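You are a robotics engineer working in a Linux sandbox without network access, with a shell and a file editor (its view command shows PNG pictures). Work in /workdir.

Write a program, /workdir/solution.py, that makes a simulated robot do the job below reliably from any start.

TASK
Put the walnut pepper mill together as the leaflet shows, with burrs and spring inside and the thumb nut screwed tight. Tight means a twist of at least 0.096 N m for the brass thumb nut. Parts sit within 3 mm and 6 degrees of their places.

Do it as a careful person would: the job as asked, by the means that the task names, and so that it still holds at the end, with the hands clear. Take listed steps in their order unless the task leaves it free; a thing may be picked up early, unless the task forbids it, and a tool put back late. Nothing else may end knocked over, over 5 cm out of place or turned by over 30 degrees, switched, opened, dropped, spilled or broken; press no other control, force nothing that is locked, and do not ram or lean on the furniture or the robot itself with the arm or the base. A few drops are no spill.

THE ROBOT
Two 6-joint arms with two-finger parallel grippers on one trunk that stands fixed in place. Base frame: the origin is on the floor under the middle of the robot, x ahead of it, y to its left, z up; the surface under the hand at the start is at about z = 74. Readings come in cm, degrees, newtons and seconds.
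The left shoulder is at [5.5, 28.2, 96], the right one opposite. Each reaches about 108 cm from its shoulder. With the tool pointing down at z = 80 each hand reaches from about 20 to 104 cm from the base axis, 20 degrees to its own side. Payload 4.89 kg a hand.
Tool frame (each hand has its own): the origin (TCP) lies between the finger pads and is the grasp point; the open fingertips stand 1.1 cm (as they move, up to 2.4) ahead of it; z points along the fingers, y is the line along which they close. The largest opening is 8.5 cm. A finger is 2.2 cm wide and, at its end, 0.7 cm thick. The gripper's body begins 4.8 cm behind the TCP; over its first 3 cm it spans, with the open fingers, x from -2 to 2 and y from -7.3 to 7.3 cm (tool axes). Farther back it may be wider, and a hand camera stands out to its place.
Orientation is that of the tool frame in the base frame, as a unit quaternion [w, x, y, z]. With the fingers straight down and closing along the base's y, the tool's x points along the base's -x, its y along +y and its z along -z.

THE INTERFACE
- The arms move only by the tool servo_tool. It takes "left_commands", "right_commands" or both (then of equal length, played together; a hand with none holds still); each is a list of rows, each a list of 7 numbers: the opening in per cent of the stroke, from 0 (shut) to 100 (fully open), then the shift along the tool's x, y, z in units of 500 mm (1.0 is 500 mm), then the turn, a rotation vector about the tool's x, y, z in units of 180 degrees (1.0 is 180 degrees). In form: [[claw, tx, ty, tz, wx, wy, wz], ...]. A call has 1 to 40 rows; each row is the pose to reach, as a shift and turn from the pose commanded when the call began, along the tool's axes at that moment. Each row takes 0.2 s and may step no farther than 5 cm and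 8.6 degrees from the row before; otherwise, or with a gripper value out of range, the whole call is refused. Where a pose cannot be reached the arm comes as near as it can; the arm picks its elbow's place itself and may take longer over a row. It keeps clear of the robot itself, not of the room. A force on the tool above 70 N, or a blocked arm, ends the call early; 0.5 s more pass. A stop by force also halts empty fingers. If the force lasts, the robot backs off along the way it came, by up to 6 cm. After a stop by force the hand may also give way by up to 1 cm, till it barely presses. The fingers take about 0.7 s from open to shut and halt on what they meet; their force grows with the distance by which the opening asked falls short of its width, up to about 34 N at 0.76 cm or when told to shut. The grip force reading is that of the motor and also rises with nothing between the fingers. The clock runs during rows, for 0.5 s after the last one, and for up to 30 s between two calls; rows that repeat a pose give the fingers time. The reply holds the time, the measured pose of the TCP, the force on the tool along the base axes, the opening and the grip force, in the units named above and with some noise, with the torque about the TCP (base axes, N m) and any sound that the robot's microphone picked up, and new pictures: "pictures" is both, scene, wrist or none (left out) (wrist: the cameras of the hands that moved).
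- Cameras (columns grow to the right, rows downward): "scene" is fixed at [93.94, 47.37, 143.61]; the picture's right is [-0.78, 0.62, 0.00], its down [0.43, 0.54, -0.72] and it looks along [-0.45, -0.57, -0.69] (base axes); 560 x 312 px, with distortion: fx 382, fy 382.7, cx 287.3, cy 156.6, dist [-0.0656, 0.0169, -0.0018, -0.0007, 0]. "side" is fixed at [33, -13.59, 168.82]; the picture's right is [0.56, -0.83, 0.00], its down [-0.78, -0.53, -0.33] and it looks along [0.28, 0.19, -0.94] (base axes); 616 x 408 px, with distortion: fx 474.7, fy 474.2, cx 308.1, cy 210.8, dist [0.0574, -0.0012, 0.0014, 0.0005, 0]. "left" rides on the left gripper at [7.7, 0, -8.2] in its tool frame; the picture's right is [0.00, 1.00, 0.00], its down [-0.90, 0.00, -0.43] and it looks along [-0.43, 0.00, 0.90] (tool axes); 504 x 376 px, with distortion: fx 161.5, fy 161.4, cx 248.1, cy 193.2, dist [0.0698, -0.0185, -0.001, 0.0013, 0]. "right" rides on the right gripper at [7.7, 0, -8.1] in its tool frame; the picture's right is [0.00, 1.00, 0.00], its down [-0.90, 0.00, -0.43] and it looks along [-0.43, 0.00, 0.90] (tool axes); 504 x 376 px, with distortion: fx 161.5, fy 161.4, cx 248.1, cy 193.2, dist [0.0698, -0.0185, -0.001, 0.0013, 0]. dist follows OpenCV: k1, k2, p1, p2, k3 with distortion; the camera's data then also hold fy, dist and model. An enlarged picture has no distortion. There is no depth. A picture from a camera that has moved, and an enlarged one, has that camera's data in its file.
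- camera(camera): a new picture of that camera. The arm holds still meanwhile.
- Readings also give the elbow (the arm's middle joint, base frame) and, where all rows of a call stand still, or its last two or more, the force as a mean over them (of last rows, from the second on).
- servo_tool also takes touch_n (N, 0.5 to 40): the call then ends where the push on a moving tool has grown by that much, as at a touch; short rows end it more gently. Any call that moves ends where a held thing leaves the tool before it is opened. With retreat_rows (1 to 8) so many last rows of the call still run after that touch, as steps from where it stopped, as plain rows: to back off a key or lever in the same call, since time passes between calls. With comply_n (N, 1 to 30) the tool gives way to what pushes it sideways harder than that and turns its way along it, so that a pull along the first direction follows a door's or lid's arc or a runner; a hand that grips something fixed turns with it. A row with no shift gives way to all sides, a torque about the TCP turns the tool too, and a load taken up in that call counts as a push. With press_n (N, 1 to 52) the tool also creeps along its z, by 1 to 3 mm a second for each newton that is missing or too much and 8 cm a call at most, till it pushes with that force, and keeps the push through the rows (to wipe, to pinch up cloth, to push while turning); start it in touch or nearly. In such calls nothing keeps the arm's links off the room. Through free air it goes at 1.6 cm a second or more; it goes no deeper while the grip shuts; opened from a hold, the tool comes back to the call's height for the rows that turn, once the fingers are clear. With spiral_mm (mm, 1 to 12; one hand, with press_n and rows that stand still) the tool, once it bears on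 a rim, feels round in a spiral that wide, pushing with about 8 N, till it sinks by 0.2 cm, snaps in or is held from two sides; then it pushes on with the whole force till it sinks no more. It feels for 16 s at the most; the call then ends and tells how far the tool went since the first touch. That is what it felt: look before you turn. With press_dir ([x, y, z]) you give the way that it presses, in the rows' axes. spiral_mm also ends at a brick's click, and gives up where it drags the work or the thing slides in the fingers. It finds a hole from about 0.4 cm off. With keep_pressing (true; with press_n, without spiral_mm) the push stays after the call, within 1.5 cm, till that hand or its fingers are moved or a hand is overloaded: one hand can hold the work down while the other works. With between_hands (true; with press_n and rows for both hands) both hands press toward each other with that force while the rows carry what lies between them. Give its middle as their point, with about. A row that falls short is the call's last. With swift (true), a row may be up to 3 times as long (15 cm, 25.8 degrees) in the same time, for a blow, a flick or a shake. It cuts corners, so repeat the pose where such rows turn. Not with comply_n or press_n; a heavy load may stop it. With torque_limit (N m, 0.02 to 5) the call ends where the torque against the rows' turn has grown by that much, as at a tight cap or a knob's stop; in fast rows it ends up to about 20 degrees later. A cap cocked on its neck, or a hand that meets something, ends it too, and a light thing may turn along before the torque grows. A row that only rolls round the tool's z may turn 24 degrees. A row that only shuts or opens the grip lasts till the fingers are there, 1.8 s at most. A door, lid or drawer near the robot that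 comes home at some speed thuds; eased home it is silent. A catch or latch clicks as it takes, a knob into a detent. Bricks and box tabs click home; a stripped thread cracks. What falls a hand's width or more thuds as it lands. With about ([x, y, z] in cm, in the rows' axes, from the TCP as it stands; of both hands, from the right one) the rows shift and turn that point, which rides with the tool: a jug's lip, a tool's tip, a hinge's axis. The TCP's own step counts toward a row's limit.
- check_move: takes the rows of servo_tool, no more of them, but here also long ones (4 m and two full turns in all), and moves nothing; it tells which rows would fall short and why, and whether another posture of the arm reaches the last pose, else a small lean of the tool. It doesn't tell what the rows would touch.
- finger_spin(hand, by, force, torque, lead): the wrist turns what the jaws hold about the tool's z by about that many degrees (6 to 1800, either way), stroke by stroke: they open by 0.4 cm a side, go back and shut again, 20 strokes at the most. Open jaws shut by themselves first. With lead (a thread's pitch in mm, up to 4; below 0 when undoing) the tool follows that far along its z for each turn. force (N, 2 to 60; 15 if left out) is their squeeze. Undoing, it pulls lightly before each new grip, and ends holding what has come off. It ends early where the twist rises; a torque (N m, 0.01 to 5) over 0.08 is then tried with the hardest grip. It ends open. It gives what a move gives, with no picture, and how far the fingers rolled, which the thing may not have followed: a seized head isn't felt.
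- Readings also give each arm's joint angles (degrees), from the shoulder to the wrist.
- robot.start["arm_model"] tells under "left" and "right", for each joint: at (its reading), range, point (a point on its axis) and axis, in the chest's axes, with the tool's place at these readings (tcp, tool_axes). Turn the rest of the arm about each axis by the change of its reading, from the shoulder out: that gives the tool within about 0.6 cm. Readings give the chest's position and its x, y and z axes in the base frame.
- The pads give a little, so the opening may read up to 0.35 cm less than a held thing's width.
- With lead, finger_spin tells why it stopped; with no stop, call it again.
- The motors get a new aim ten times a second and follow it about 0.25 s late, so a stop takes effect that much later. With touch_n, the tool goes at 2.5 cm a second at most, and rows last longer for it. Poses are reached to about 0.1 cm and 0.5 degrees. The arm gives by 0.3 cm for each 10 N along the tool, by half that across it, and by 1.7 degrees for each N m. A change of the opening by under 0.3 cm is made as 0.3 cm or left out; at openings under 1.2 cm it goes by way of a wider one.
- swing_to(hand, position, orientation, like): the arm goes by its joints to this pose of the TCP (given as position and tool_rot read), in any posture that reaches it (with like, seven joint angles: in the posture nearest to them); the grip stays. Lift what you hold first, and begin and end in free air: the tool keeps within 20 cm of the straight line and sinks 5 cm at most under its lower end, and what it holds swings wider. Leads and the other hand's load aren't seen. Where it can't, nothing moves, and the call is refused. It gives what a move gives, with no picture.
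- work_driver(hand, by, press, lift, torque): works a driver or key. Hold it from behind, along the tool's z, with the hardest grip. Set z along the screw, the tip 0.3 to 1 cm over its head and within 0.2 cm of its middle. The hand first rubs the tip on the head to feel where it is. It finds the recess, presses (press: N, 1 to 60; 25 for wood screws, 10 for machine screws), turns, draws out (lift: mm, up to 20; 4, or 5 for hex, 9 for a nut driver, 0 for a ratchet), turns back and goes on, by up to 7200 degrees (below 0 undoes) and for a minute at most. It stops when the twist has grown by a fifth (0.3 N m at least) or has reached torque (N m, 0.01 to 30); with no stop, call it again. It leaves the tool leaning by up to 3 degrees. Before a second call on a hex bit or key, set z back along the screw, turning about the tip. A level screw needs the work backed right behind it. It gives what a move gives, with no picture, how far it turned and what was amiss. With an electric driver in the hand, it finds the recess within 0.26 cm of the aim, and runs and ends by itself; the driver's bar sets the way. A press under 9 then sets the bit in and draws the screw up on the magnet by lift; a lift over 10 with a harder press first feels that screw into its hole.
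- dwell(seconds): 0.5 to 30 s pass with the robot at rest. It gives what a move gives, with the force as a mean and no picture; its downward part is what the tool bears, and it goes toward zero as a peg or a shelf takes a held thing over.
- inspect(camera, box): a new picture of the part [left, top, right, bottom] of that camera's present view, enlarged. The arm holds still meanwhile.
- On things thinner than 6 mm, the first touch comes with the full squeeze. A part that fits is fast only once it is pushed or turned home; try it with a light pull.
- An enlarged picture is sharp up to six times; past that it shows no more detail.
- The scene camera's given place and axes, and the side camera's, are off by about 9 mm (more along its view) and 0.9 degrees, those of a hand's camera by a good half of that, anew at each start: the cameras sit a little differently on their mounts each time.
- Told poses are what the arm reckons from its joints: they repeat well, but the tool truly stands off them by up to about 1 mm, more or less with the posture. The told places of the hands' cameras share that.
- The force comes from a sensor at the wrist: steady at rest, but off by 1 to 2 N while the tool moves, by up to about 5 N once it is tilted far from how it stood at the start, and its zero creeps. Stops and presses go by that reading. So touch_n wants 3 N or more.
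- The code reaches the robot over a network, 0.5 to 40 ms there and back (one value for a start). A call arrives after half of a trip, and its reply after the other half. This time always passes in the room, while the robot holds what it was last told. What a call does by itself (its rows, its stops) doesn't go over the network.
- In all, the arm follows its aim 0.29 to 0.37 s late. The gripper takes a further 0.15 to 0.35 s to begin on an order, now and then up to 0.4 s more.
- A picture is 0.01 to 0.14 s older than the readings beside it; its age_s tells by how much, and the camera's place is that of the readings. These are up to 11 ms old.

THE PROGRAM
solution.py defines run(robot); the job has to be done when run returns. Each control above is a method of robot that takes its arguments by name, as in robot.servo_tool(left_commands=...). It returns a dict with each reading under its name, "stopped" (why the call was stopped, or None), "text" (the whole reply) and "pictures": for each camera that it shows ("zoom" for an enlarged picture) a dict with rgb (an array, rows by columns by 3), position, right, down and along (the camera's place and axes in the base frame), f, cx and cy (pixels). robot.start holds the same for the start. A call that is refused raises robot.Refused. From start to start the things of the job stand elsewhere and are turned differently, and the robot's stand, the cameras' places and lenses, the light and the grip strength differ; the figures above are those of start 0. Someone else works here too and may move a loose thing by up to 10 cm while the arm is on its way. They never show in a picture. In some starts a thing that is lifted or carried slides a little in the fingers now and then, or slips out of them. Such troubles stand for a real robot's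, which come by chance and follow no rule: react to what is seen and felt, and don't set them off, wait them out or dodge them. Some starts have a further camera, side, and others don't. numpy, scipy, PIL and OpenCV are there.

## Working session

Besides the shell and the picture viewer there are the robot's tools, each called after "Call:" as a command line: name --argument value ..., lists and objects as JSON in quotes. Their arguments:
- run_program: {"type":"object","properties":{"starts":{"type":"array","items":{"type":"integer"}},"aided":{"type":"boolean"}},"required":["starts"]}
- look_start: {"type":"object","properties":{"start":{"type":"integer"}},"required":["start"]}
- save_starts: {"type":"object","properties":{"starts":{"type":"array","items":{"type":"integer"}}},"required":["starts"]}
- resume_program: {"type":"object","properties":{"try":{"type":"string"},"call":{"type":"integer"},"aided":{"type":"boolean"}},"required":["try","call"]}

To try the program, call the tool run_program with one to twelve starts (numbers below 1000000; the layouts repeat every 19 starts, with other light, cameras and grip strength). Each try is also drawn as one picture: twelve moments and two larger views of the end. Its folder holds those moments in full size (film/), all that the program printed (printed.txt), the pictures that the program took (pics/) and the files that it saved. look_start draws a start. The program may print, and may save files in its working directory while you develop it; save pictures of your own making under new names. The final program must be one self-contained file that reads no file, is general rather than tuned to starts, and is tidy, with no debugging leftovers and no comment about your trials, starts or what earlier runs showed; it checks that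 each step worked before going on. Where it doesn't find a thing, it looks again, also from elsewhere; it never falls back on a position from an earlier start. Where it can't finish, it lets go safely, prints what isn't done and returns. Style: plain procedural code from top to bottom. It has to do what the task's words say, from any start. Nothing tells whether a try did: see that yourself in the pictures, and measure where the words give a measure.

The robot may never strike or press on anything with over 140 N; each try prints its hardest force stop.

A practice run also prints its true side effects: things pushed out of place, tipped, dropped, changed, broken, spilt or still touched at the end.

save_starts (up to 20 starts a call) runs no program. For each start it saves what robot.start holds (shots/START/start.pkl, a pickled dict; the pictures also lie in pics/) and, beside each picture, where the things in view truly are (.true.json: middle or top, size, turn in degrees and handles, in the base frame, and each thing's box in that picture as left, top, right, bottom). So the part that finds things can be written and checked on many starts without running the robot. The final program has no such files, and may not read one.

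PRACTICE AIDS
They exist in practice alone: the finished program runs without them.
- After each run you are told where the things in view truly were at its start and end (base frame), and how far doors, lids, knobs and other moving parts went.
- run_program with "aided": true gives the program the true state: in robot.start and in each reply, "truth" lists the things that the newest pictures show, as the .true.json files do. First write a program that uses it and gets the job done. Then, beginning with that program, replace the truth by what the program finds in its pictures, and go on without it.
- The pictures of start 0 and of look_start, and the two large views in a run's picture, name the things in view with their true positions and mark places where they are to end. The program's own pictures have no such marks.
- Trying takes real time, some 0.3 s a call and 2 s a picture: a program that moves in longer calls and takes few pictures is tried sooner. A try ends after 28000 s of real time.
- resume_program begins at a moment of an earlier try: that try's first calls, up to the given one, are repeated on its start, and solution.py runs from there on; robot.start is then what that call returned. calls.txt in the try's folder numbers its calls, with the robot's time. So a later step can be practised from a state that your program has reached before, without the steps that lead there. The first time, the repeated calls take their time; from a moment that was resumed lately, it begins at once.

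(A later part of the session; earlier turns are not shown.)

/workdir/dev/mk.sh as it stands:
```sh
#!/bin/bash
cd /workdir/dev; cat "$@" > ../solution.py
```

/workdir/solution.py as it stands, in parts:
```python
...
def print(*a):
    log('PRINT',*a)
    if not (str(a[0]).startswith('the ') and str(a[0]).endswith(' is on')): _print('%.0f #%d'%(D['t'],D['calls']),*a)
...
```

```bash
cd /workdir/dev; python t63.py | grep "^039" | cut -c1-140; ./mk.sh p[0-9]_*.py; diff final34.py ../solution.py; python -m pyflakes ../solution.py 2>/dev/null; grep -n "open(\|pickle\|truth\|aided" ../solution.py; mkdir -p bak40; cp p[0-9]_*.py bak40/; cp ../solution.py final40.py
```

```text
039_start224 l w 5.54/8.53 z 77.40 along 0.72 dfoot  -1 dbarrel   0 dcrank   0 key   0 ->   1 barrel rel   37 foot rel   34 ->   33 tw 0.19
039_start225 l w 5.52/8.53 z 77.33 along 0.94 dfoot   0 dbarrel   1 dcrank  -3 key   0 ->  -3 barrel rel    9 foot rel   12 ->   12 tw 0.17
039_start226 r w 5.48/8.52 z 77.36 along 0.95 dfoot   0 dbarrel   0 dcrank  -3 key   1 ->  -2 barrel rel   13 foot rel   11 ->   11 tw 0.19
039_start227 l w 5.57/8.51 z 77.32 along 0.84 dfoot  -1 dbarrel   1 dcrank  -2 key   0 ->  -1 barrel rel  -28 foot rel   34 ->   33 tw 0.33
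039_start228 r w 5.56/8.48 z 77.33 along 0.70 dfoot  -2 dbarrel  -1 dcrank   0 key  -1 ->   1 barrel rel   29 foot rel  -10 ->  -12 tw 0.25
039_start229 r w 5.56/8.48 z 77.43 along 0.92 dfoot   0 dbarrel   0 dcrank   0 key   1 ->   1 barrel rel   30 foot rel   34 ->   34 tw 0.22
039_start230 r w 5.48/8.52 z 77.34 along 1.00 dfoot   0 dbarrel   0 dcrank  -2 key   0 ->  -2 barrel rel  -41 foot rel   34 ->   34 tw 0.16
039_start231 l w 5.52/8.52 z 77.52 along 0.89 dfoot   0 dbarrel   0 dcrank   0 key   0 ->   0 barrel rel  -23 foot rel  -11 ->  -11 tw 0.20
039_start232 r w 5.57/8.53 z 77.34 along 0.91 dfoot  -4 dbarrel   0 dcrank  -1 key  -2 ->   1 barrel rel   26 foot rel   -7 ->  -11 tw 0.20
039_start233 l w 5.59/8.52 z 77.49 along 1.12 dfoot  -1 dbarrel   0 dcrank  -2 key   0 ->  -1 barrel rel   30 foot rel   45 ->   44 tw 0.18
039_start234 r w 5.54/8.48 z 77.32 along 0.74 dfoot   0 dbarrel   0 dcrank  -1 key   1 ->   0 barrel rel   30 foot rel  -35 ->  -35 tw 0.20
039_start235 l w 5.48/8.48 z 77.29 along 0.81 dfoot   0 dbarrel   0 dcrank  -2 key   0 ->  -2 barrel rel   42 foot rel   11 ->   11 tw 0.20
234c234
< KEYED, KEY_PLAY = ("cone", "crank"), 12.5
---
> KEYED, KEY_PLAY, FACET = ("cone", "crank"), 12.5, 22.5
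1330c1330,1333
<     """(worth, tool pose) for each way to steady the foot from a hand's own side while the other turns the nut."""
---
>     """(worth, tool pose) for each way to steady the foot from a hand's own side while the other turns the nut.
> 
>     The foot is least apt to turn under the barrel where the pads lie on two of its rim's facets.
>     """
1339c1342,1343
<     for heading in np.arange(70, 131, 5) * -cell["arms"][hand]["side"]:
---
>     middle, facet = -100 * cell["arms"][hand]["side"], heading_of(mill[:3, 0]) + FACET / 2
>     for heading in middle + np.r_[-30:31:5, wrap(facet - middle, FACET) + FACET * np.array([-1, 0, 1])]:
1347c1351
<                 yield worth + room + apart, tool
---
>                 yield worth + room + apart - 0.15 * abs(wrap(heading - facet, FACET)), tool
1408c1412,1413
<     tool = twin @ inverse(held)
---
>     fingers = points_on(gripper_boxes(twin @ inverse(held), opening)[:10])
>     tool = shifted(twin @ inverse(held), np.clip((ground(cell, fingers) - fingers[:, 2]).max(), 0, 0.6) * UP)
1676c1681
<     while len(twists) < 28 and twists[-1] < 1.9 * TIGHT:
---
>     while len(twists) < 37 and twists[-1] < 1.9 * TIGHT:
1697c1702
<             if twist > 1.4 * TIGHT or bindings == 3:
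---
>             if twist > (1.4 if bindings < 3 else 1.15) * TIGHT:
1698a1704,1705
>             if bindings == 3:
>                 break
```

Call:
run_program --starts '[236,237,238,239,240,241,242,243,244,245,246,247]'

```text
start 236: the program ran to its end; ended at 863 s after 325 calls; force stops 0; side effects: none; picture: runs/040_start236/film.png
truly, at the start (base frame, cm): mill foot middle [57.7, -2.4, 82.6], turned 165.0 degrees; white cone burr middle [48.9, 10.2, 76.0], turned 178.0 degrees; grey ring burr middle [49.4, 1.1, 76.1], turned 149.0 degrees; steel spring middle [69.5, -5.6, 76.4], turned 84.0 degrees; walnut barrel middle [57.9, 23.5, 79.6], turned 128.0 degrees; brass bearing disc middle [65.3, 10.6, 75.7], turned 68.0 degrees; walnut mill head middle [62.2, -21.0, 76.4], turned 57.0 degrees; brass crank middle [45.6, -11.9, 76.0], turned 155.0 degrees; brass thumb nut middle [44.2, 5.0, 74.9], turned 77.0 degrees; grey plastic board middle [60.8, 3.0, 74.6], turned -90.0 degrees; pepper mill leaflet middle [87.6, 3.4, 87.3], turned -90.0 degrees
truly, at the end (base frame, cm): mill foot middle [58.0, -2.5, 82.6], turned 164.0 degrees; white cone burr middle [58.0, -2.5, 77.4], turned 74.0 degrees; grey ring burr middle [57.9, -2.5, 77.5], turned 44.0 degrees; steel spring middle [58.0, -2.5, 79.4], turned 158.0 degrees; walnut barrel middle [58.0, -2.5, 81.0], turned 82.0 degrees; brass bearing disc middle [58.0, -2.5, 85.3], turned 38.0 degrees; walnut mill head middle [58.0, -2.4, 87.0], turned 75.0 degrees; brass crank middle [57.4, -4.8, 89.3], turned -106.0 degrees; brass thumb nut middle [58.0, -2.5, 90.1], turned 15.0 degrees
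truly, parts that move: brown gift box right inner wall turns from 90 (shut) to 0 (open) degrees: -0 at the start, -0 to -0 on the way, -0 at the end
the cone is on
the ring is on
the spring is on
the barrel is on
the disc is on
the head is on
the crank is on
the nut stands a twist of 0.23 N m
the nut is on
the mill is put together

start 237: the program ran to its end; ended at 1074 s after 406 calls; force stops 0; side effects: none; picture: runs/040_start237/film.png
truly, at the start (base frame, cm): mill foot middle [66.1, -15.3, 82.6], turned -157.0 degrees; white cone burr middle [58.2, 12.8, 76.0], turned 68.0 degrees; grey ring burr middle [64.3, 14.0, 76.1], turned -90.0 degrees; steel spring middle [80.9, -20.0, 76.4], turned -21.0 degrees; walnut barrel middle [73.3, 22.8, 79.6], turned -17.0 degrees; brass bearing disc middle [78.8, -0.5, 75.7], turned -140.0 degrees; walnut mill head middle [80.9, -14.3, 76.4], turned -96.0 degrees; brass crank middle [55.7, -24.6, 76.0], turned 11.0 degrees; brass thumb nut middle [57.2, -8.9, 76.1], turned -122.0 degrees; grey plastic board middle [70.8, -2.0, 74.6], turned -90.0 degrees; pepper mill leaflet middle [96.7, -6.2, 87.3], turned -91.0 degrees
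truly, at the end (base frame, cm): mill foot middle [66.2, -15.4, 82.6], turned -157.0 degrees; white cone burr middle [66.2, -15.4, 77.4], turned -66.0 degrees; grey ring burr middle [66.3, -15.4, 77.5], turned 14.0 degrees; steel spring middle [66.3, -15.4, 79.4], turned -100.0 degrees; walnut barrel middle [66.2, -15.4, 81.0], turned 157.0 degrees; brass bearing disc middle [66.2, -15.4, 85.3], turned -147.0 degrees; walnut mill head middle [66.2, -15.4, 87.0], turned -99.0 degrees; brass crank middle [68.4, -14.3, 89.3], turned 25.0 degrees; brass thumb nut middle [66.2, -15.4, 90.1], turned 158.0 degrees; herb rub tin middle [43.8, 61.5, 75.2], turned -79.0 degrees; brown gift box right inner wall middle [44.5, 70.8, 74.1], turned to -0.0 degrees (shut 90.0, open 0.0); brown gift box right wall top middle [44.5, 73.8, 74.1], turned to -0.0 degrees (shut 90.0, open 0.0); brown gift box right outer wall middle [44.5, 76.9, 74.1], turned to -0.0 degrees (shut 90.0, open 0.0)
truly, parts that move: brown gift box right inner wall turns from 90 (shut) to 0 (open) degrees: -0 at the start, -0 to -0 on the way, -0 at the end; brown gift box right wall top turns from 90 (shut) to 0 (open) degrees: -0 at the start, -0 to -0 on the way, -0 at the end; brown gift box right outer wall turns from 90 (shut) to 0 (open) degrees: -0 at the start, -0 to -0 on the way, -0 at the end; brown gift box right back ear turns from 90 (shut) to 0 (open) degrees: 0 at the start, 0 to 0 on the way, 0 at the end
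the cone is on
the ring is on
the spring is on
the barrel is on
the disc is on
the head is on
the crank is on
the nut stands a twist of 0.25 N m
the nut is on
the mill is put together

start 238: the program ran to its end; ended at 880 s after 364 calls; force stops 0; side effects: none; picture: runs/040_start238/film.png
truly, at the start (base frame, cm): mill foot middle [56.8, -29.7, 82.6], turned -94.0 degrees; white cone burr middle [53.0, -4.8, 76.0], turned 108.0 degrees; grey ring burr middle [44.4, 5.3, 74.9], turned 30.0 degrees; steel spring middle [65.6, -2.1, 76.4], turned -2.0 degrees; walnut barrel middle [59.1, 25.8, 79.6], turned 130.0 degrees; brass bearing disc middle [70.6, -29.2, 75.7], turned -90.0 degrees; walnut mill head middle [64.6, -9.6, 76.4], turned -38.0 degrees; brass crank middle [46.6, -26.0, 76.3], turned -177.0 degrees; brass thumb nut middle [55.2, -20.8, 76.1], turned 119.0 degrees; grey plastic board middle [60.8, -2.0, 74.6], turned -90.0 degrees; pepper mill leaflet middle [87.4, 1.7, 87.3], turned -90.0 degrees
truly, at the end (base frame, cm): mill foot middle [57.7, 3.9, 82.6], turned -128.0 degrees; white cone burr middle [57.7, 3.9, 77.4], turned -128.0 degrees; grey ring burr middle [57.7, 3.9, 77.5], turned -172.0 degrees; steel spring middle [57.8, 3.9, 79.4], turned -52.0 degrees; walnut barrel middle [57.7, 3.9, 81.0], turned 106.0 degrees; brass bearing disc middle [57.7, 4.0, 85.3], turned -69.0 degrees; walnut mill head middle [57.8, 3.9, 87.0], turned -31.0 degrees; brass crank middle [55.9, 5.4, 89.3], turned 140.0 degrees; brass thumb nut middle [57.7, 3.9, 90.1], turned 142.0 degrees; herb rub tin middle [33.8, 61.5, 75.2], turned -79.0 degrees; brown gift box right inner wall middle [34.5, 70.8, 74.1], turned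 to -0.0 degrees (shut 90.0, open 0.0); brown gift box right wall top middle [34.5, 73.8, 74.1], turned to -0.0 degrees (shut 90.0, open 0.0); brown gift box right back ear middle [42.2, 77.8, 74.1], turned to 0.0 degrees (shut 90.0, open 0.0)
truly, parts that move: brown gift box right inner wall turns from 90 (shut) to 0 (open) degrees: -0 at the start, -0 to -0 on the way, -0 at the end; brown gift box right wall top turns from 90 (shut) to 0 (open) degrees: -0 at the start, -0 to -0 on the way, -0 at the end; brown gift box right back ear turns from 90 (shut) to 0 (open) degrees: 0 at the start, 0 to 0 on the way, 0 at the end
the cone is on
the ring is on
the spring is on
the barrel is on
the disc is on
the head is on
the crank is on
the nut stands a twist of 0.19 N m
the nut is on
the mill is put together

start 239: the program ran to its end; ended at 1164 s after 524 calls; force stops 0; side effects: none; picture: runs/040_start239/film.png
truly, at the start (base frame, cm): mill foot middle [84.1, 18.8, 82.6], turned -72.0 degrees; white cone burr middle [60.3, -6.9, 74.9], turned -79.0 degrees; grey ring burr middle [60.2, 7.1, 75.5], turned -56.0 degrees; steel spring middle [89.6, -10.2, 76.4], turned 11.0 degrees; walnut barrel middle [73.5, 27.5, 79.6], turned 123.0 degrees; brass bearing disc middle [78.4, 3.7, 75.7], turned 24.0 degrees; walnut mill head middle [81.5, -17.9, 76.4], turned -55.0 degrees; brass crank middle [65.2, -21.2, 76.3], turned -175.0 degrees; brass thumb nut middle [66.6, 0.7, 76.1], turned 119.0 degrees; grey plastic board middle [75.8, 3.0, 74.6], turned -90.0 degrees
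truly, at the end (base frame, cm): mill foot middle [68.6, -9.0, 82.6], turned 158.0 degrees; white cone burr middle [68.6, -9.0, 77.4], turned -22.0 degrees; grey ring burr middle [68.5, -9.0, 77.5], turned -89.0 degrees; steel spring middle [68.5, -9.0, 79.4], turned 119.0 degrees; walnut barrel middle [68.6, -9.0, 81.0], turned 100.0 degrees; brass bearing disc middle [68.6, -9.0, 85.3], turned -30.0 degrees; walnut mill head middle [68.6, -9.0, 87.0], turned -63.0 degrees; brass crank middle [70.8, -10.0, 89.3], turned -23.0 degrees; brass thumb nut middle [68.6, -9.0, 90.1], turned 82.0 degrees; herb rub tin middle [48.8, 66.5, 75.2], turned -79.0 degrees; brown gift box right inner wall middle [49.5, 75.8, 74.1], turned to -0.0 degrees (shut 90.0, open 0.0)
truly, parts that move: brown gift box right inner wall turns from 90 (shut) to 0 (open) degrees: -0 at the start, -0 to -0 on the way, -0 at the end
the cone is on
the ring is on
the spring is not where it was seen
the spring is on
the barrel is on
the disc is on
the head is on
the crank is on
the nut stands a twist of 0.16 N m
the nut is on
the mill is put together

start 240: the program ran to its end; ended at 1111 s after 446 calls; force stops 0; side effects: none; picture: runs/040_start240/film.png
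truly, at the start (base frame, cm): mill foot middle [57.5, -8.6, 82.6], turned -90.0 degrees; white cone burr middle [47.4, -28.9, 76.0], turned 136.0 degrees; grey ring burr middle [44.7, -3.3, 75.5], turned 88.0 degrees; steel spring middle [71.2, -3.7, 76.4], turned 161.0 degrees; walnut barrel middle [58.7, 14.3, 79.6], turned 51.0 degrees; brass bearing disc middle [66.1, -11.5, 75.7], turned 61.0 degrees; walnut mill head middle [66.7, -36.2, 76.4], turned -144.0 degrees; brass crank middle [50.3, -11.4, 76.3], turned -58.0 degrees; brass thumb nut middle [47.2, 1.4, 76.1], turned -165.0 degrees; grey plastic board middle [61.0, -8.6, 74.6], turned -90.0 degrees
truly, at the end (base frame, cm): mill foot middle [57.4, -8.4, 82.6], turned -93.0 degrees; white cone burr middle [57.4, -8.4, 77.4], turned 86.0 degrees; grey ring burr middle [57.3, -8.5, 77.5], turned 9.0 degrees; steel spring middle [57.3, -8.3, 79.4], turned 84.0 degrees; walnut barrel middle [57.3, -8.4, 81.0], turned 48.0 degrees; brass bearing disc middle [57.3, -8.4, 85.3], turned 56.0 degrees; walnut mill head middle [57.4, -8.4, 87.0], turned -105.0 degrees; brass crank middle [57.2, -10.8, 89.3], turned -94.0 degrees; brass thumb nut middle [57.4, -8.4, 90.1], turned 162.0 degrees; herb rub tin middle [33.8, 56.5, 75.2], turned -79.0 degrees; brown gift box right inner wall middle [34.5, 65.8, 74.1], turned to -0.0 degrees (shut 90.0, open 0.0); brown gift box right wall top middle [34.5, 68.8, 74.1], turned to -0.0 degrees (shut 90.0, open 0.0); brown gift box right back ear middle [42.3, 72.8, 74.1], turned to 0.0 degrees (shut 90.0, open 0.0); brown gift box right lid wing middle [50.2, 73.8, 74.1], turned to 0.0 degrees (shut 90.0, open 0.0); brown gift box right outer wall middle [34.5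, 71.9, 74.1], turned to -0.0 degrees (shut 90.0, open 0.0)
truly, parts that move: brown gift box right inner wall turns from 90 (shut) to 0 (open) degrees: -0 at the start, -0 to -0 on the way, -0 at the end; brown gift box right wall top turns from 90 (shut) to 0 (open) degrees: -0 at the start, -0 to -0 on the way, -0 at the end; brown gift box right back ear turns from 90 (shut) to 0 (open) degrees: 0 at the start, 0 to 0 on the way, 0 at the end; brown gift box right lid wing turns from 90 (shut) to 0 (open) degrees: 0 at the start, 0 to 0 on the way, 0 at the end; brown gift box right outer wall turns from 90 (shut) to 0 (open) degrees: -0 at the start, -0 to -0 on the way, -0 at the end
the cone is on
the ring is not where it was seen
the ring is on
the spring is on
the barrel is on
the disc is on
the head is on
the crank is on
the nut stands a twist of 0.19 N m
the nut is on
the mill is put together

start 241: the program ran to its end; ended at 1046 s after 382 calls; force stops 0; side effects: none; picture: runs/040_start241/film.png
truly, at the start (base frame, cm): mill foot middle [83.2, 11.7, 82.6], turned 102.0 degrees; white cone burr middle [65.8, 12.4, 76.0], turned 35.0 degrees; grey ring burr middle [59.6, 10.3, 74.9], turned -33.0 degrees; steel spring middle [74.3, 6.3, 76.4], turned -49.0 degrees; walnut barrel middle [66.9, 20.8, 79.6], turned -176.0 degrees; brass bearing disc middle [85.5, -7.2, 75.7], turned 108.0 degrees; walnut mill head middle [75.1, -10.6, 76.4], turned 174.0 degrees; brass crank middle [63.9, 1.0, 76.3], turned -153.0 degrees; brass thumb nut middle [59.2, -8.4, 74.9], turned 23.0 degrees; grey plastic board middle [75.8, -2.0, 74.6], turned -90.0 degrees; herb rub tin middle [48.8, 61.5, 75.2], turned -79.0 degrees
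truly, at the end (base frame, cm): mill foot middle [66.7, -6.1, 82.6], turned -89.0 degrees; white cone burr middle [66.7, -6.2, 77.4], turned 92.0 degrees; grey ring burr middle [66.7, -6.1, 77.5], turned 115.0 degrees; steel spring middle [66.8, -6.2, 79.4], turned -63.0 degrees; walnut barrel middle [66.7, -6.1, 81.0], turned 151.0 degrees; brass bearing disc middle [66.7, -6.1, 85.3], turned 126.0 degrees; walnut mill head middle [66.7, -6.2, 87.0], turned 171.0 degrees; brass crank middle [66.7, -3.8, 89.3], turned 90.0 degrees; brass thumb nut middle [66.7, -6.1, 90.1], turned 17.0 degrees; herb rub tin middle [48.8, 61.5, 75.2], turned -79.0 degrees; brown gift box right inner wall middle [49.5, 70.8, 74.1], turned to -0.0 degrees (shut 90.0, open 0.0); brown gift box right wall top middle [49.5, 73.8, 74.1], turned to -0.0 degrees (shut 90.0, open 0.0); brown gift box right outer wall middle [49.5, 76.9, 74.1], turned to -0.0 degrees (shut 90.0, open 0.0); brown gift box right front ear middle [41.7, 77.8, 74.1], turned to -0.0 degrees (shut 90.0, open 0.0)
truly, parts that move: brown gift box right inner wall turns from 90 (shut) to 0 (open) degrees: -0 at the start, -0 to -0 on the way, -0 at the end; brown gift box right wall top turns from 90 (shut) to 0 (open) degrees: -0 at the start, -0 to -0 on the way, -0 at the end; brown gift box right outer wall turns from 90 (shut) to 0 (open) degrees: -0 at the start, -0 to -0 on the way, -0 at the end; brown gift box right front ear turns from 90 (shut) to 0 (open) degrees: -0 at the start, -0 to -0 on the way, -0 at the end
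the mill has slipped out of the fingers
the cone is on
the ring is on
the spring is on
the barrel is on
the disc is on
the head is on
the crank is on
the nut stands a twist of 0.23 N m
the nut is on
the mill is put together

start 242: the program ran to its end; ended at 985 s after 375 calls; force stops 0; side effects: none; picture: runs/040_start242/film.png
truly, at the start (base frame, cm): mill foot middle [67.3, 3.0, 82.6], turned -90.0 degrees; white cone burr middle [53.6, 4.7, 74.8], turned -14.0 degrees; grey ring burr middle [58.4, 15.0, 76.1], turned -164.0 degrees; steel spring middle [79.4, 6.9, 76.4], turned 69.0 degrees; walnut barrel middle [79.1, 28.9, 79.6], turned 49.0 degrees; brass bearing disc middle [82.1, -1.4, 75.7], turned -158.0 degrees; walnut mill head middle [79.1, -16.6, 76.4], turned 56.0 degrees; brass crank middle [56.7, -10.5, 76.3], turned 27.0 degrees; brass thumb nut middle [65.7, -12.4, 76.1], turned -113.0 degrees
truly, at the end (base frame, cm): mill foot middle [67.2, 3.0, 82.6], turned -89.0 degrees; white cone burr middle [67.3, 3.0, 77.4], turned -180.0 degrees; grey ring burr middle [67.3, 3.0, 77.5], turned -120.0 degrees; steel spring middle [67.3, 3.1, 79.4], turned 40.0 degrees; walnut barrel middle [67.2, 3.1, 81.0], turned 32.0 degrees; brass bearing disc middle [67.2, 3.1, 85.3], turned -135.0 degrees; walnut mill head middle [67.2, 3.1, 87.0], turned 58.0 degrees; brass crank middle [69.7, 3.1, 89.3], turned -1.0 degrees; brass thumb nut middle [67.2, 3.0, 90.1], turned -85.0 degrees; herb rub tin middle [43.8, 66.5, 75.2], turned -79.0 degrees; brown gift box right inner wall middle [44.5, 75.8, 74.1], turned to -0.0 degrees (shut 90.0, open 0.0)
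truly, parts that move: brown gift box right inner wall turns from 90 (shut) to 0 (open) degrees: -0 at the start, -0 to -0 on the way, -0 at the end
the cone is on
the ring is not where it was seen
the ring is on
the spring is on
the barrel has slipped out of the fingers
the barrel is on
the disc is on
the head is on
the crank is on
the nut stands a twist of 0.25 N m
the nut is on
the mill is put together

start 243: the program ran to its end; ended at 1042 s after 476 calls; force stops 0; side effects: none; picture: runs/040_start243/film.png
truly, at the start (base frame, cm): mill foot middle [63.1, -13.1, 82.6], turned -54.0 degrees; white cone burr middle [52.9, -2.8, 76.0], turned -55.0 degrees; grey ring burr middle [54.6, -11.7, 76.1], turned -68.0 degrees; steel spring middle [76.3, -3.2, 76.4], turned 97.0 degrees; walnut barrel middle [64.6, 6.7, 79.6], turned -132.0 degrees; brass bearing disc middle [71.1, -18.1, 75.7], turned -91.0 degrees; walnut mill head middle [70.6, -39.9, 76.4], turned -58.0 degrees; brass crank middle [52.6, -17.4, 76.3], turned 30.0 degrees; brass thumb nut middle [57.6, -25.5, 76.1], turned -30.0 degrees; grey plastic board middle [65.8, -12.0, 74.6], turned -90.0 degrees
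truly, at the end (base frame, cm): mill foot middle [63.1, -13.1, 82.6], turned -57.0 degrees; white cone burr middle [63.1, -13.1, 77.4], turned -56.0 degrees; grey ring burr middle [63.1, -13.1, 77.5], turned 165.0 degrees; steel spring middle [63.1, -13.1, 79.4], turned -16.0 degrees; walnut barrel middle [63.1, -13.2, 81.0], turned -156.0 degrees; brass bearing disc middle [63.0, -13.1, 85.3], turned -98.0 degrees; walnut mill head middle [63.1, -13.1, 87.0], turned -23.0 degrees; brass crank middle [65.0, -11.7, 89.3], turned 35.0 degrees; brass thumb nut middle [63.1, -13.1, 90.1], turned -12.0 degrees; herb rub tin middle [38.8, 51.5, 75.2], turned -79.0 degrees; brown gift box right inner wall middle [39.5, 60.8, 74.1], turned to -0.0 degrees (shut 90.0, open 0.0); brown gift box right wall top middle [39.5, 63.8, 74.1], turned to -0.0 degrees (shut 90.0, open 0.0); brown gift box right back ear middle [47.2, 67.8, 74.1], turned to 0.0 degrees (shut 90.0, open 0.0); brown gift box right outer wall middle [39.5, 66.9, 74.1], turned to -0.0 degrees (shut 90.0, open 0.0); brown gift box right lid wing middle [55.2, 68.8, 74.1], turned to 0.0 degrees (shut 90.0, open 0.0); brown gift box right front ear middle [31.7, 67.8, 74.1], turned to -0.0 degrees (shut 90.0, open 0.0)
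truly, parts that move: brown gift box right inner wall turns from 90 (shut) to 0 (open) degrees: -0 at the start, -0 to -0 on the way, -0 at the end; brown gift box right wall top turns from 90 (shut) to 0 (open) degrees: -0 at the start, -0 to -0 on the way, -0 at the end; brown gift box right back ear turns from 90 (shut) to 0 (open) degrees: 0 at the start, 0 to 0 on the way, 0 at the end; brown gift box right outer wall turns from 90 (shut) to 0 (open) degrees: -0 at the start, -0 to -0 on the way, -0 at the end; brown gift box right lid wing turns from 90 (shut) to 0 (open) degrees: 0 at the start, 0 to 0 on the way, 0 at the end; brown gift box right front ear turns from 90 (shut) to 0 (open) degrees: -0 at the start, -0 to -0 on the way, -0 at the end
the cone is on
the ring is on
the spring is on
the barrel is not where it was seen
the barrel is on
the disc is on
the head is on
the crank is on
the nut stands a twist of 0.18 N m
the nut is on
the mill is put together

start 244: the program ran to its end; ended at 1146 s after 425 calls; force stops 0; side effects: none; picture: runs/040_start244/film.png
truly, at the start (base frame, cm): mill foot middle [67.3, -2.0, 82.6], turned -90.0 degrees; white cone burr middle [55.8, 8.1, 75.0], turned 83.0 degrees; grey ring burr middle [65.5, 6.8, 76.1], turned 31.0 degrees; steel spring middle [76.9, -9.4, 76.4], turned 105.0 degrees; walnut barrel middle [71.8, 23.6, 79.6], turned 117.0 degrees; brass bearing disc middle [76.6, -1.6, 75.7], turned -30.0 degrees; walnut mill head middle [74.7, -27.4, 76.4], turned 28.0 degrees; brass crank middle [59.3, -22.9, 76.3], turned -27.0 degrees; brass thumb nut middle [59.2, -11.6, 76.1], turned 28.0 degrees; grey plastic board middle [70.8, -2.0, 74.6], turned -90.0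 degrees
truly, at the end (base frame, cm): mill foot middle [67.3, -2.0, 82.6], turned -90.0 degrees; white cone burr middle [67.4, -2.0, 77.4], turned -178.0 degrees; grey ring burr middle [67.4, -2.0, 77.5], turned 62.0 degrees; steel spring middle [67.3, -1.9, 79.4], turned 114.0 degrees; walnut barrel middle [67.3, -1.9, 81.0], turned 88.0 degrees; brass bearing disc middle [67.4, -1.9, 85.3], turned -60.0 degrees; walnut mill head middle [67.4, -1.9, 87.0], turned 37.0 degrees; brass crank middle [69.7, -2.1, 89.3], turned -4.0 degrees; brass thumb nut middle [67.3, -2.0, 90.1], turned 41.0 degrees; herb rub tin middle [43.8, 61.5, 75.2], turned -79.0 degrees; brown gift box right inner wall middle [44.5, 70.8, 74.1], turned to -0.0 degrees (shut 90.0, open 0.0); brown gift box right wall top middle [44.5, 73.8, 74.1], turned to -0.0 degrees (shut 90.0, open 0.0); brown gift box right outer wall middle [44.5, 76.9, 74.1], turned to -0.0 degrees (shut 90.0, open 0.0); brown gift box right back ear middle [52.3, 77.8, 74.1], turned to 0.0 degrees (shut 90.0, open 0.0)
truly, parts that move: brown gift box right inner wall turns from 90 (shut) to 0 (open) degrees: -0 at the start, -0 to -0 on the way, -0 at the end; brown gift box right wall top turns from 90 (shut) to 0 (open) degrees: -0 at the start, -0 to -0 on the way, -0 at the end; brown gift box right outer wall turns from 90 (shut) to 0 (open) degrees: -0 at the start, -0 to -0 on the way, -0 at the end; brown gift box right back ear turns from 90 (shut) to 0 (open) degrees: 0 at the start, 0 to 0 on the way, 0 at the end
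the cone is on
the ring has slipped out of the fingers
the ring is on
the spring is on
the barrel is on
the disc is on
the head is on
the crank is on
the nut has slipped out of the fingers
the nut stands a twist of 0.21 N m
the nut is on
the mill is put together

start 245: the program ran to its end; ended at 838 s after 330 calls; force stops 0; side effects: none; picture: runs/040_start245/film.png
truly, at the start (base frame, cm): mill foot middle [61.7, -4.2, 82.6], turned -69.0 degrees; white cone burr middle [58.4, -15.9, 76.0], turned 2.0 degrees; grey ring burr middle [52.6, -6.6, 76.1], turned -118.0 degrees; steel spring middle [66.5, -14.7, 76.4], turned 73.0 degrees; walnut barrel middle [56.8, 23.4, 79.6], turned 77.0 degrees; brass bearing disc middle [72.8, 1.1, 75.7], turned -23.0 degrees; walnut mill head middle [72.9, -22.0, 76.4], turned -54.0 degrees; brass crank middle [54.9, -18.2, 76.3], turned 95.0 degrees; brass thumb nut middle [55.0, 14.0, 76.1], turned -123.0 degrees; grey plastic board middle [65.8, -2.0, 74.6], turned -90.0 degrees; pepper mill leaflet middle [91.7, -5.6, 87.3], turned -91.0 degrees
truly, at the end (base frame, cm): mill foot middle [61.7, -4.2, 82.6], turned -69.0 degrees; white cone burr middle [61.7, -4.2, 77.4], turned -68.0 degrees; grey ring burr middle [61.7, -4.2, 77.5], turned 142.0 degrees; steel spring middle [61.7, -4.1, 79.4], turned 54.0 degrees; walnut barrel middle [61.7, -4.2, 81.0], turned 22.0 degrees; brass bearing disc middle [61.7, -4.2, 85.3], turned -60.0 degrees; walnut mill head middle [61.7, -4.2, 87.0], turned -30.0 degrees; brass crank middle [64.0, -3.5, 89.3], turned 17.0 degrees; brass thumb nut middle [61.7, -4.2, 90.1], turned -148.0 degrees; herb rub tin middle [38.8, 61.5, 75.2], turned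 -79.0 degrees; brown gift box right inner wall middle [39.5, 70.8, 74.1], turned to -0.0 degrees (shut 90.0, open 0.0); brown gift box right outer wall middle [39.5, 76.9, 74.1], turned to -0.0 degrees (shut 90.0, open 0.0); brown gift box right back ear middle [47.3, 77.8, 74.1], turned to 0.0 degrees (shut 90.0, open 0.0)
truly, parts that move: brown gift box right inner wall turns from 90 (shut) to 0 (open) degrees: -0 at the start, -0 to -0 on the way, -0 at the end; brown gift box right outer wall turns from 90 (shut) to 0 (open) degrees: -0 at the start, -0 to -0 on the way, -0 at the end; brown gift box right back ear turns from 90 (shut) to 0 (open) degrees: 0 at the start, 0 to 0 on the way, 0 at the end
the cone is on
the ring is on
the spring is on
the barrel is on
the disc is on
the head is on
the crank is on
the nut stands a twist of 0.19 N m
the nut is on
the mill is put together

start 246: the program ran to its end; ended at 1063 s after 437 calls; force stops 0; side effects: none; picture: runs/040_start246/film.png
truly, at the start (base frame, cm): mill foot middle [69.2, 7.9, 82.6], turned -57.0 degrees; white cone burr middle [43.7, 0.1, 74.8], turned -139.0 degrees; grey ring burr middle [55.6, 2.6, 76.1], turned 93.0 degrees; steel spring middle [73.6, -16.1, 76.4], turned -178.0 degrees; walnut barrel middle [40.5, 5.9, 76.7], turned -90.0 degrees; brass bearing disc middle [71.0, -2.3, 75.7], turned 113.0 degrees; walnut mill head middle [65.3, -13.6, 76.4], turned -73.0 degrees; brass crank middle [52.5, -36.6, 75.1], turned 159.0 degrees; brass thumb nut middle [51.9, -11.1, 76.1], turned -32.0 degrees; grey plastic board middle [60.8, -7.0, 74.6], turned -90.0 degrees; pepper mill leaflet middle [87.6, -2.9, 87.3], turned -88.0 degrees
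truly, at the end (base frame, cm): mill foot middle [69.0, 8.0, 82.6], turned -60.0 degrees; white cone burr middle [68.9, 8.0, 77.4], turned -150.0 degrees; grey ring burr middle [69.0, 8.0, 77.5], turned 21.0 degrees; steel spring middle [68.9, 8.0, 79.4], turned 1.0 degrees; walnut barrel middle [69.0, 8.1, 81.0], turned 53.0 degrees; brass bearing disc middle [68.9, 8.1, 85.3], turned 126.0 degrees; walnut mill head middle [68.9, 8.1, 87.0], turned -44.0 degrees; brass crank middle [70.1, 5.9, 89.3], turned -62.0 degrees; brass thumb nut middle [69.0, 8.0, 90.1], turned -17.0 degrees; herb rub tin middle [33.8, 56.5, 75.2], turned -79.0 degrees; brown gift box right inner wall middle [34.5, 65.8, 74.1], turned to -0.0 degrees (shut 90.0, open 0.0); brown gift box right wall top middle [34.5, 68.8, 74.1], turned to -0.0 degrees (shut 90.0, open 0.0); brown gift box right back ear middle [42.2, 72.8, 74.1], turned to 0.0 degrees (shut 90.0, open 0.0); brown gift box right lid wing middle [50.2, 73.8, 74.1], turned to 0.0 degrees (shut 90.0, open 0.0); brown gift box right outer wall middle [34.5, 71.9, 74.1], turned to -0.0 degrees (shut 90.0, open 0.0)
truly, parts that move: brown gift box right inner wall turns from 90 (shut) to 0 (open) degrees: -0 at the start, -0 to -0 on the way, -0 at the end; brown gift box right lid wing turns from 90 (shut) to 0 (open) degrees: 0 at the start, 0 to 0 on the way, 0 at the end; brown gift box right wall top turns from 90 (shut) to 0 (open) degrees: -0 at the start, -0 to -0 on the way, -0 at the end; brown gift box right back ear turns from 90 (shut) to 0 (open) degrees: 0 at the start, 0 to 0 on the way, 0 at the end; brown gift box right outer wall turns from 90 (shut) to 0 (open) degrees: -0 at the start, -0 to -0 on the way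, -0 at the end
the cone is on
the ring is on
the spring is not where it was seen
the spring is on
the barrel is on
the disc is on
the head is on
the crank is on
the nut stands a twist of 0.23 N m
the nut is on
the mill is put together

start 247: the program ran to its end; ended at 1050 s after 430 calls; force stops 0; side effects: none; picture: runs/040_start247/film.png
truly, at the start (base frame, cm): mill foot middle [61.8, -2.1, 82.6], turned 85.0 degrees; white cone burr middle [59.4, -17.4, 76.0], turned -50.0 degrees; grey ring burr middle [53.1, 5.6, 76.1], turned 170.0 degrees; steel spring middle [64.0, -17.7, 76.4], turned -45.0 degrees; walnut barrel middle [57.3, 18.5, 79.6], turned 161.0 degrees; brass bearing disc middle [75.5, -15.3, 75.7], turned -63.0 degrees; walnut mill head middle [66.0, -25.6, 76.4], turned -66.0 degrees; brass crank middle [49.6, -15.0, 75.1], turned 100.0 degrees; brass thumb nut middle [56.1, -5.4, 76.1], turned -23.0 degrees; grey plastic board middle [65.8, -7.0, 74.6], turned -90.0 degrees
truly, at the end (base frame, cm): mill foot middle [61.9, -2.0, 82.6], turned 83.0 degrees; white cone burr middle [62.0, -2.0, 77.4], turned -9.0 degrees; grey ring burr middle [62.0, -2.0, 77.5], turned -171.0 degrees; steel spring middle [62.0, -2.0, 79.4], turned -86.0 degrees; walnut barrel middle [62.0, -2.0, 81.0], turned 169.0 degrees; brass bearing disc middle [62.0, -2.0, 85.3], turned -52.0 degrees; walnut mill head middle [62.0, -2.1, 87.0], turned -47.0 degrees; brass crank middle [62.3, 0.3, 89.3], turned 81.0 degrees; brass thumb nut middle [61.9, -2.0, 90.1], turned 16.0 degrees; herb rub tin middle [38.8, 56.5, 75.2], turned -79.0 degrees; brown gift box right inner wall middle [39.5, 65.8, 74.1], turned to -0.0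 degrees (shut 90.0, open 0.0); brown gift box right wall top middle [39.5, 68.8, 74.1], turned to -0.0 degrees (shut 90.0, open 0.0); brown gift box right outer wall middle [39.5, 71.9, 74.1], turned to -0.0 degrees (shut 90.0, open 0.0); brown gift box right back ear middle [47.2, 72.8, 74.1], turned to 0.0 degrees (shut 90.0, open 0.0); brown gift box right lid wing middle [55.2, 73.8, 74.1], turned to 0.0 degrees (shut 90.0, open 0.0); brown gift box right front ear middle [31.7, 72.8, 74.1], turned to -0.0 degrees (shut 90.0, open 0.0)
truly, parts that move: brown gift box right inner wall turns from 90 (shut) to 0 (open) degrees: -0 at the start, -0 to -0 on the way, -0 at the end; brown gift box right wall top turns from 90 (shut) to 0 (open) degrees: -0 at the start, -0 to -0 on the way, -0 at the end; brown gift box right outer wall turns from 90 (shut) to 0 (open) degrees: -0 at the start, -0 to -0 on the way, -0 at the end; brown gift box right back ear turns from 90 (shut) to 0 (open) degrees: 0 at the start, 0 to 0 on the way, 0 at the end; brown gift box right lid wing turns from 90 (shut) to 0 (open) degrees: 0 at the start, 0 to 0 on the way, 0 at the end; brown gift box right front ear turns from 90 (shut) to 0 (open) degrees: -0 at the start, -0 to -0 on the way, -0 at the end
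the cone is on
the ring is on
the spring is on
the barrel is on
the disc is on
the head is on
the crank is not where it should be
the crank is on
the nut stands a twist of 0.24 N m
the nut is on
the mill is put together
```

```bash
cd /workdir; cmp solution.py dev/final40.py && echo same; wc -l solution.py; python -c "import ast;ast.parse(open('solution.py').read());print('parses')"; grep -nE "open\(|truth|pickle|imwrite|\.save\(|np\.load|import " solution.py; ls runs | tail -14; for d in runs/040_*; do echo "== $d"; tail -n 4 $d/printed.txt; done
```

```text
same
1850 solution.py
parses
6:import itertools
8:import cv2
9:import numpy as np
10:from scipy.spatial.distance import cdist
11:from scipy.spatial.transform import Rotation
039_start234
039_start235
040_start236
040_start237
040_start238
040_start239
040_start240
040_start241
040_start242
040_start243
040_start244
040_start245
040_start246
040_start247
== runs/040_start236
the crank is on
the nut stands a twist of 0.23 N m
the nut is on
the mill is put together
== runs/040_start237
the crank is on
the nut stands a twist of 0.25 N m
the nut is on
the mill is put together
== runs/040_start238
the crank is on
the nut stands a twist of 0.19 N m
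the nut is on
the mill is put together
== runs/040_start239
the crank is on
the nut stands a twist of 0.16 N m
the nut is on
the mill is put together
== runs/040_start240
the crank is on
the nut stands a twist of 0.19 N m
the nut is on
the mill is put together
== runs/040_start241
the crank is on
the nut stands a twist of 0.23 N m
the nut is on
the mill is put together
== runs/040_start242
the crank is on
the nut stands a twist of 0.25 N m
the nut is on
the mill is put together
== runs/040_start243
the crank is on
the nut stands a twist of 0.18 N m
the nut is on
the mill is put together
== runs/040_start244
the nut has slipped out of the fingers
the nut stands a twist of 0.21 N m
the nut is on
the mill is put together
== runs/040_start245
the crank is on
the nut stands a twist of 0.19 N m
the nut is on
the mill is put together
== runs/040_start246
the crank is on
the nut stands a twist of 0.23 N m
the nut is on
the mill is put together
== runs/040_start247
the crank is on
the nut stands a twist of 0.24 N m
the nut is on
the mill is put together
```

View /workdir/runs/040_start244/film.png

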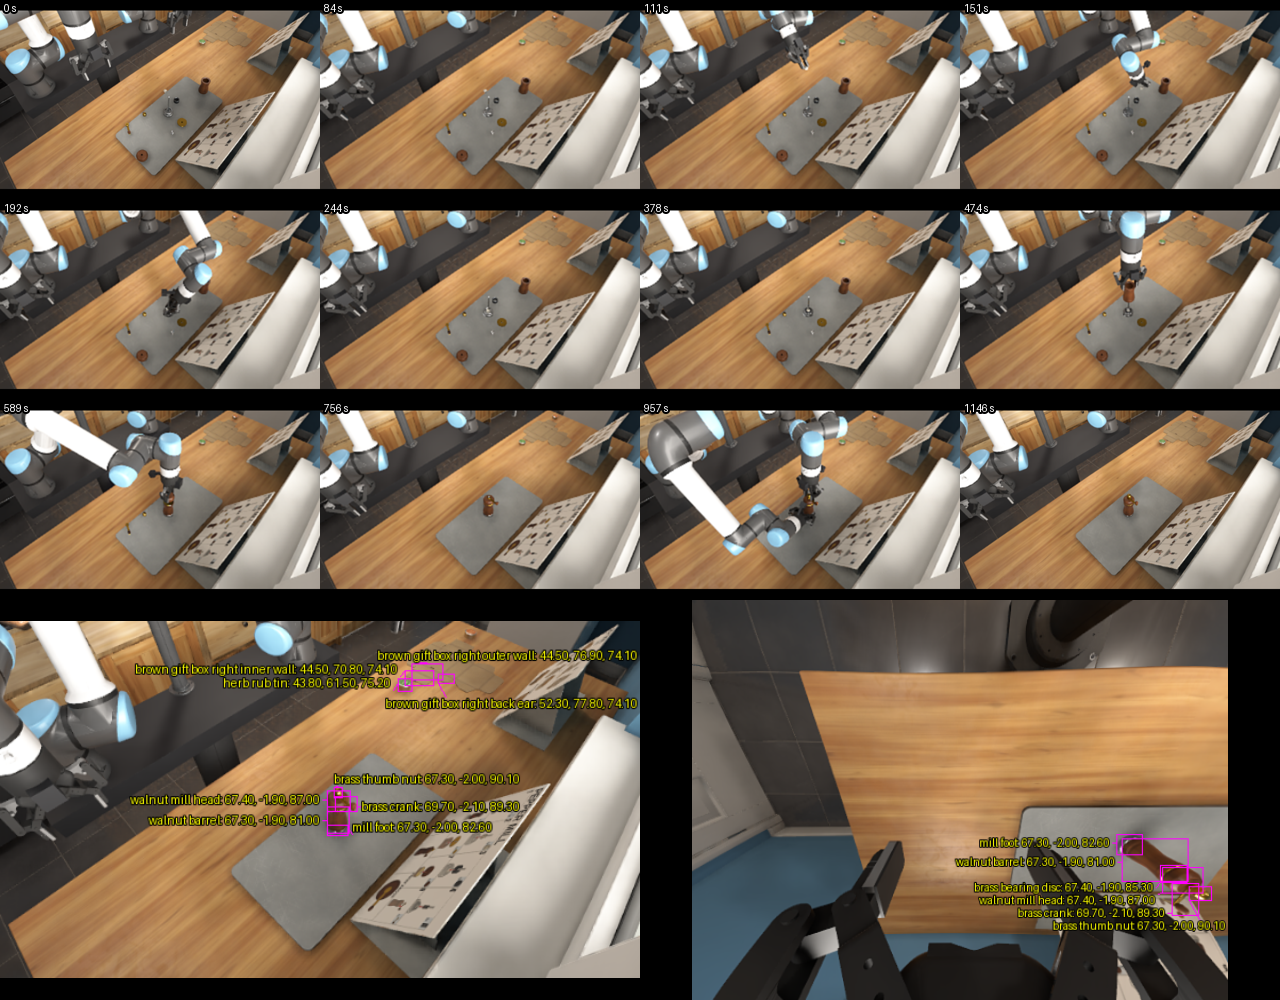

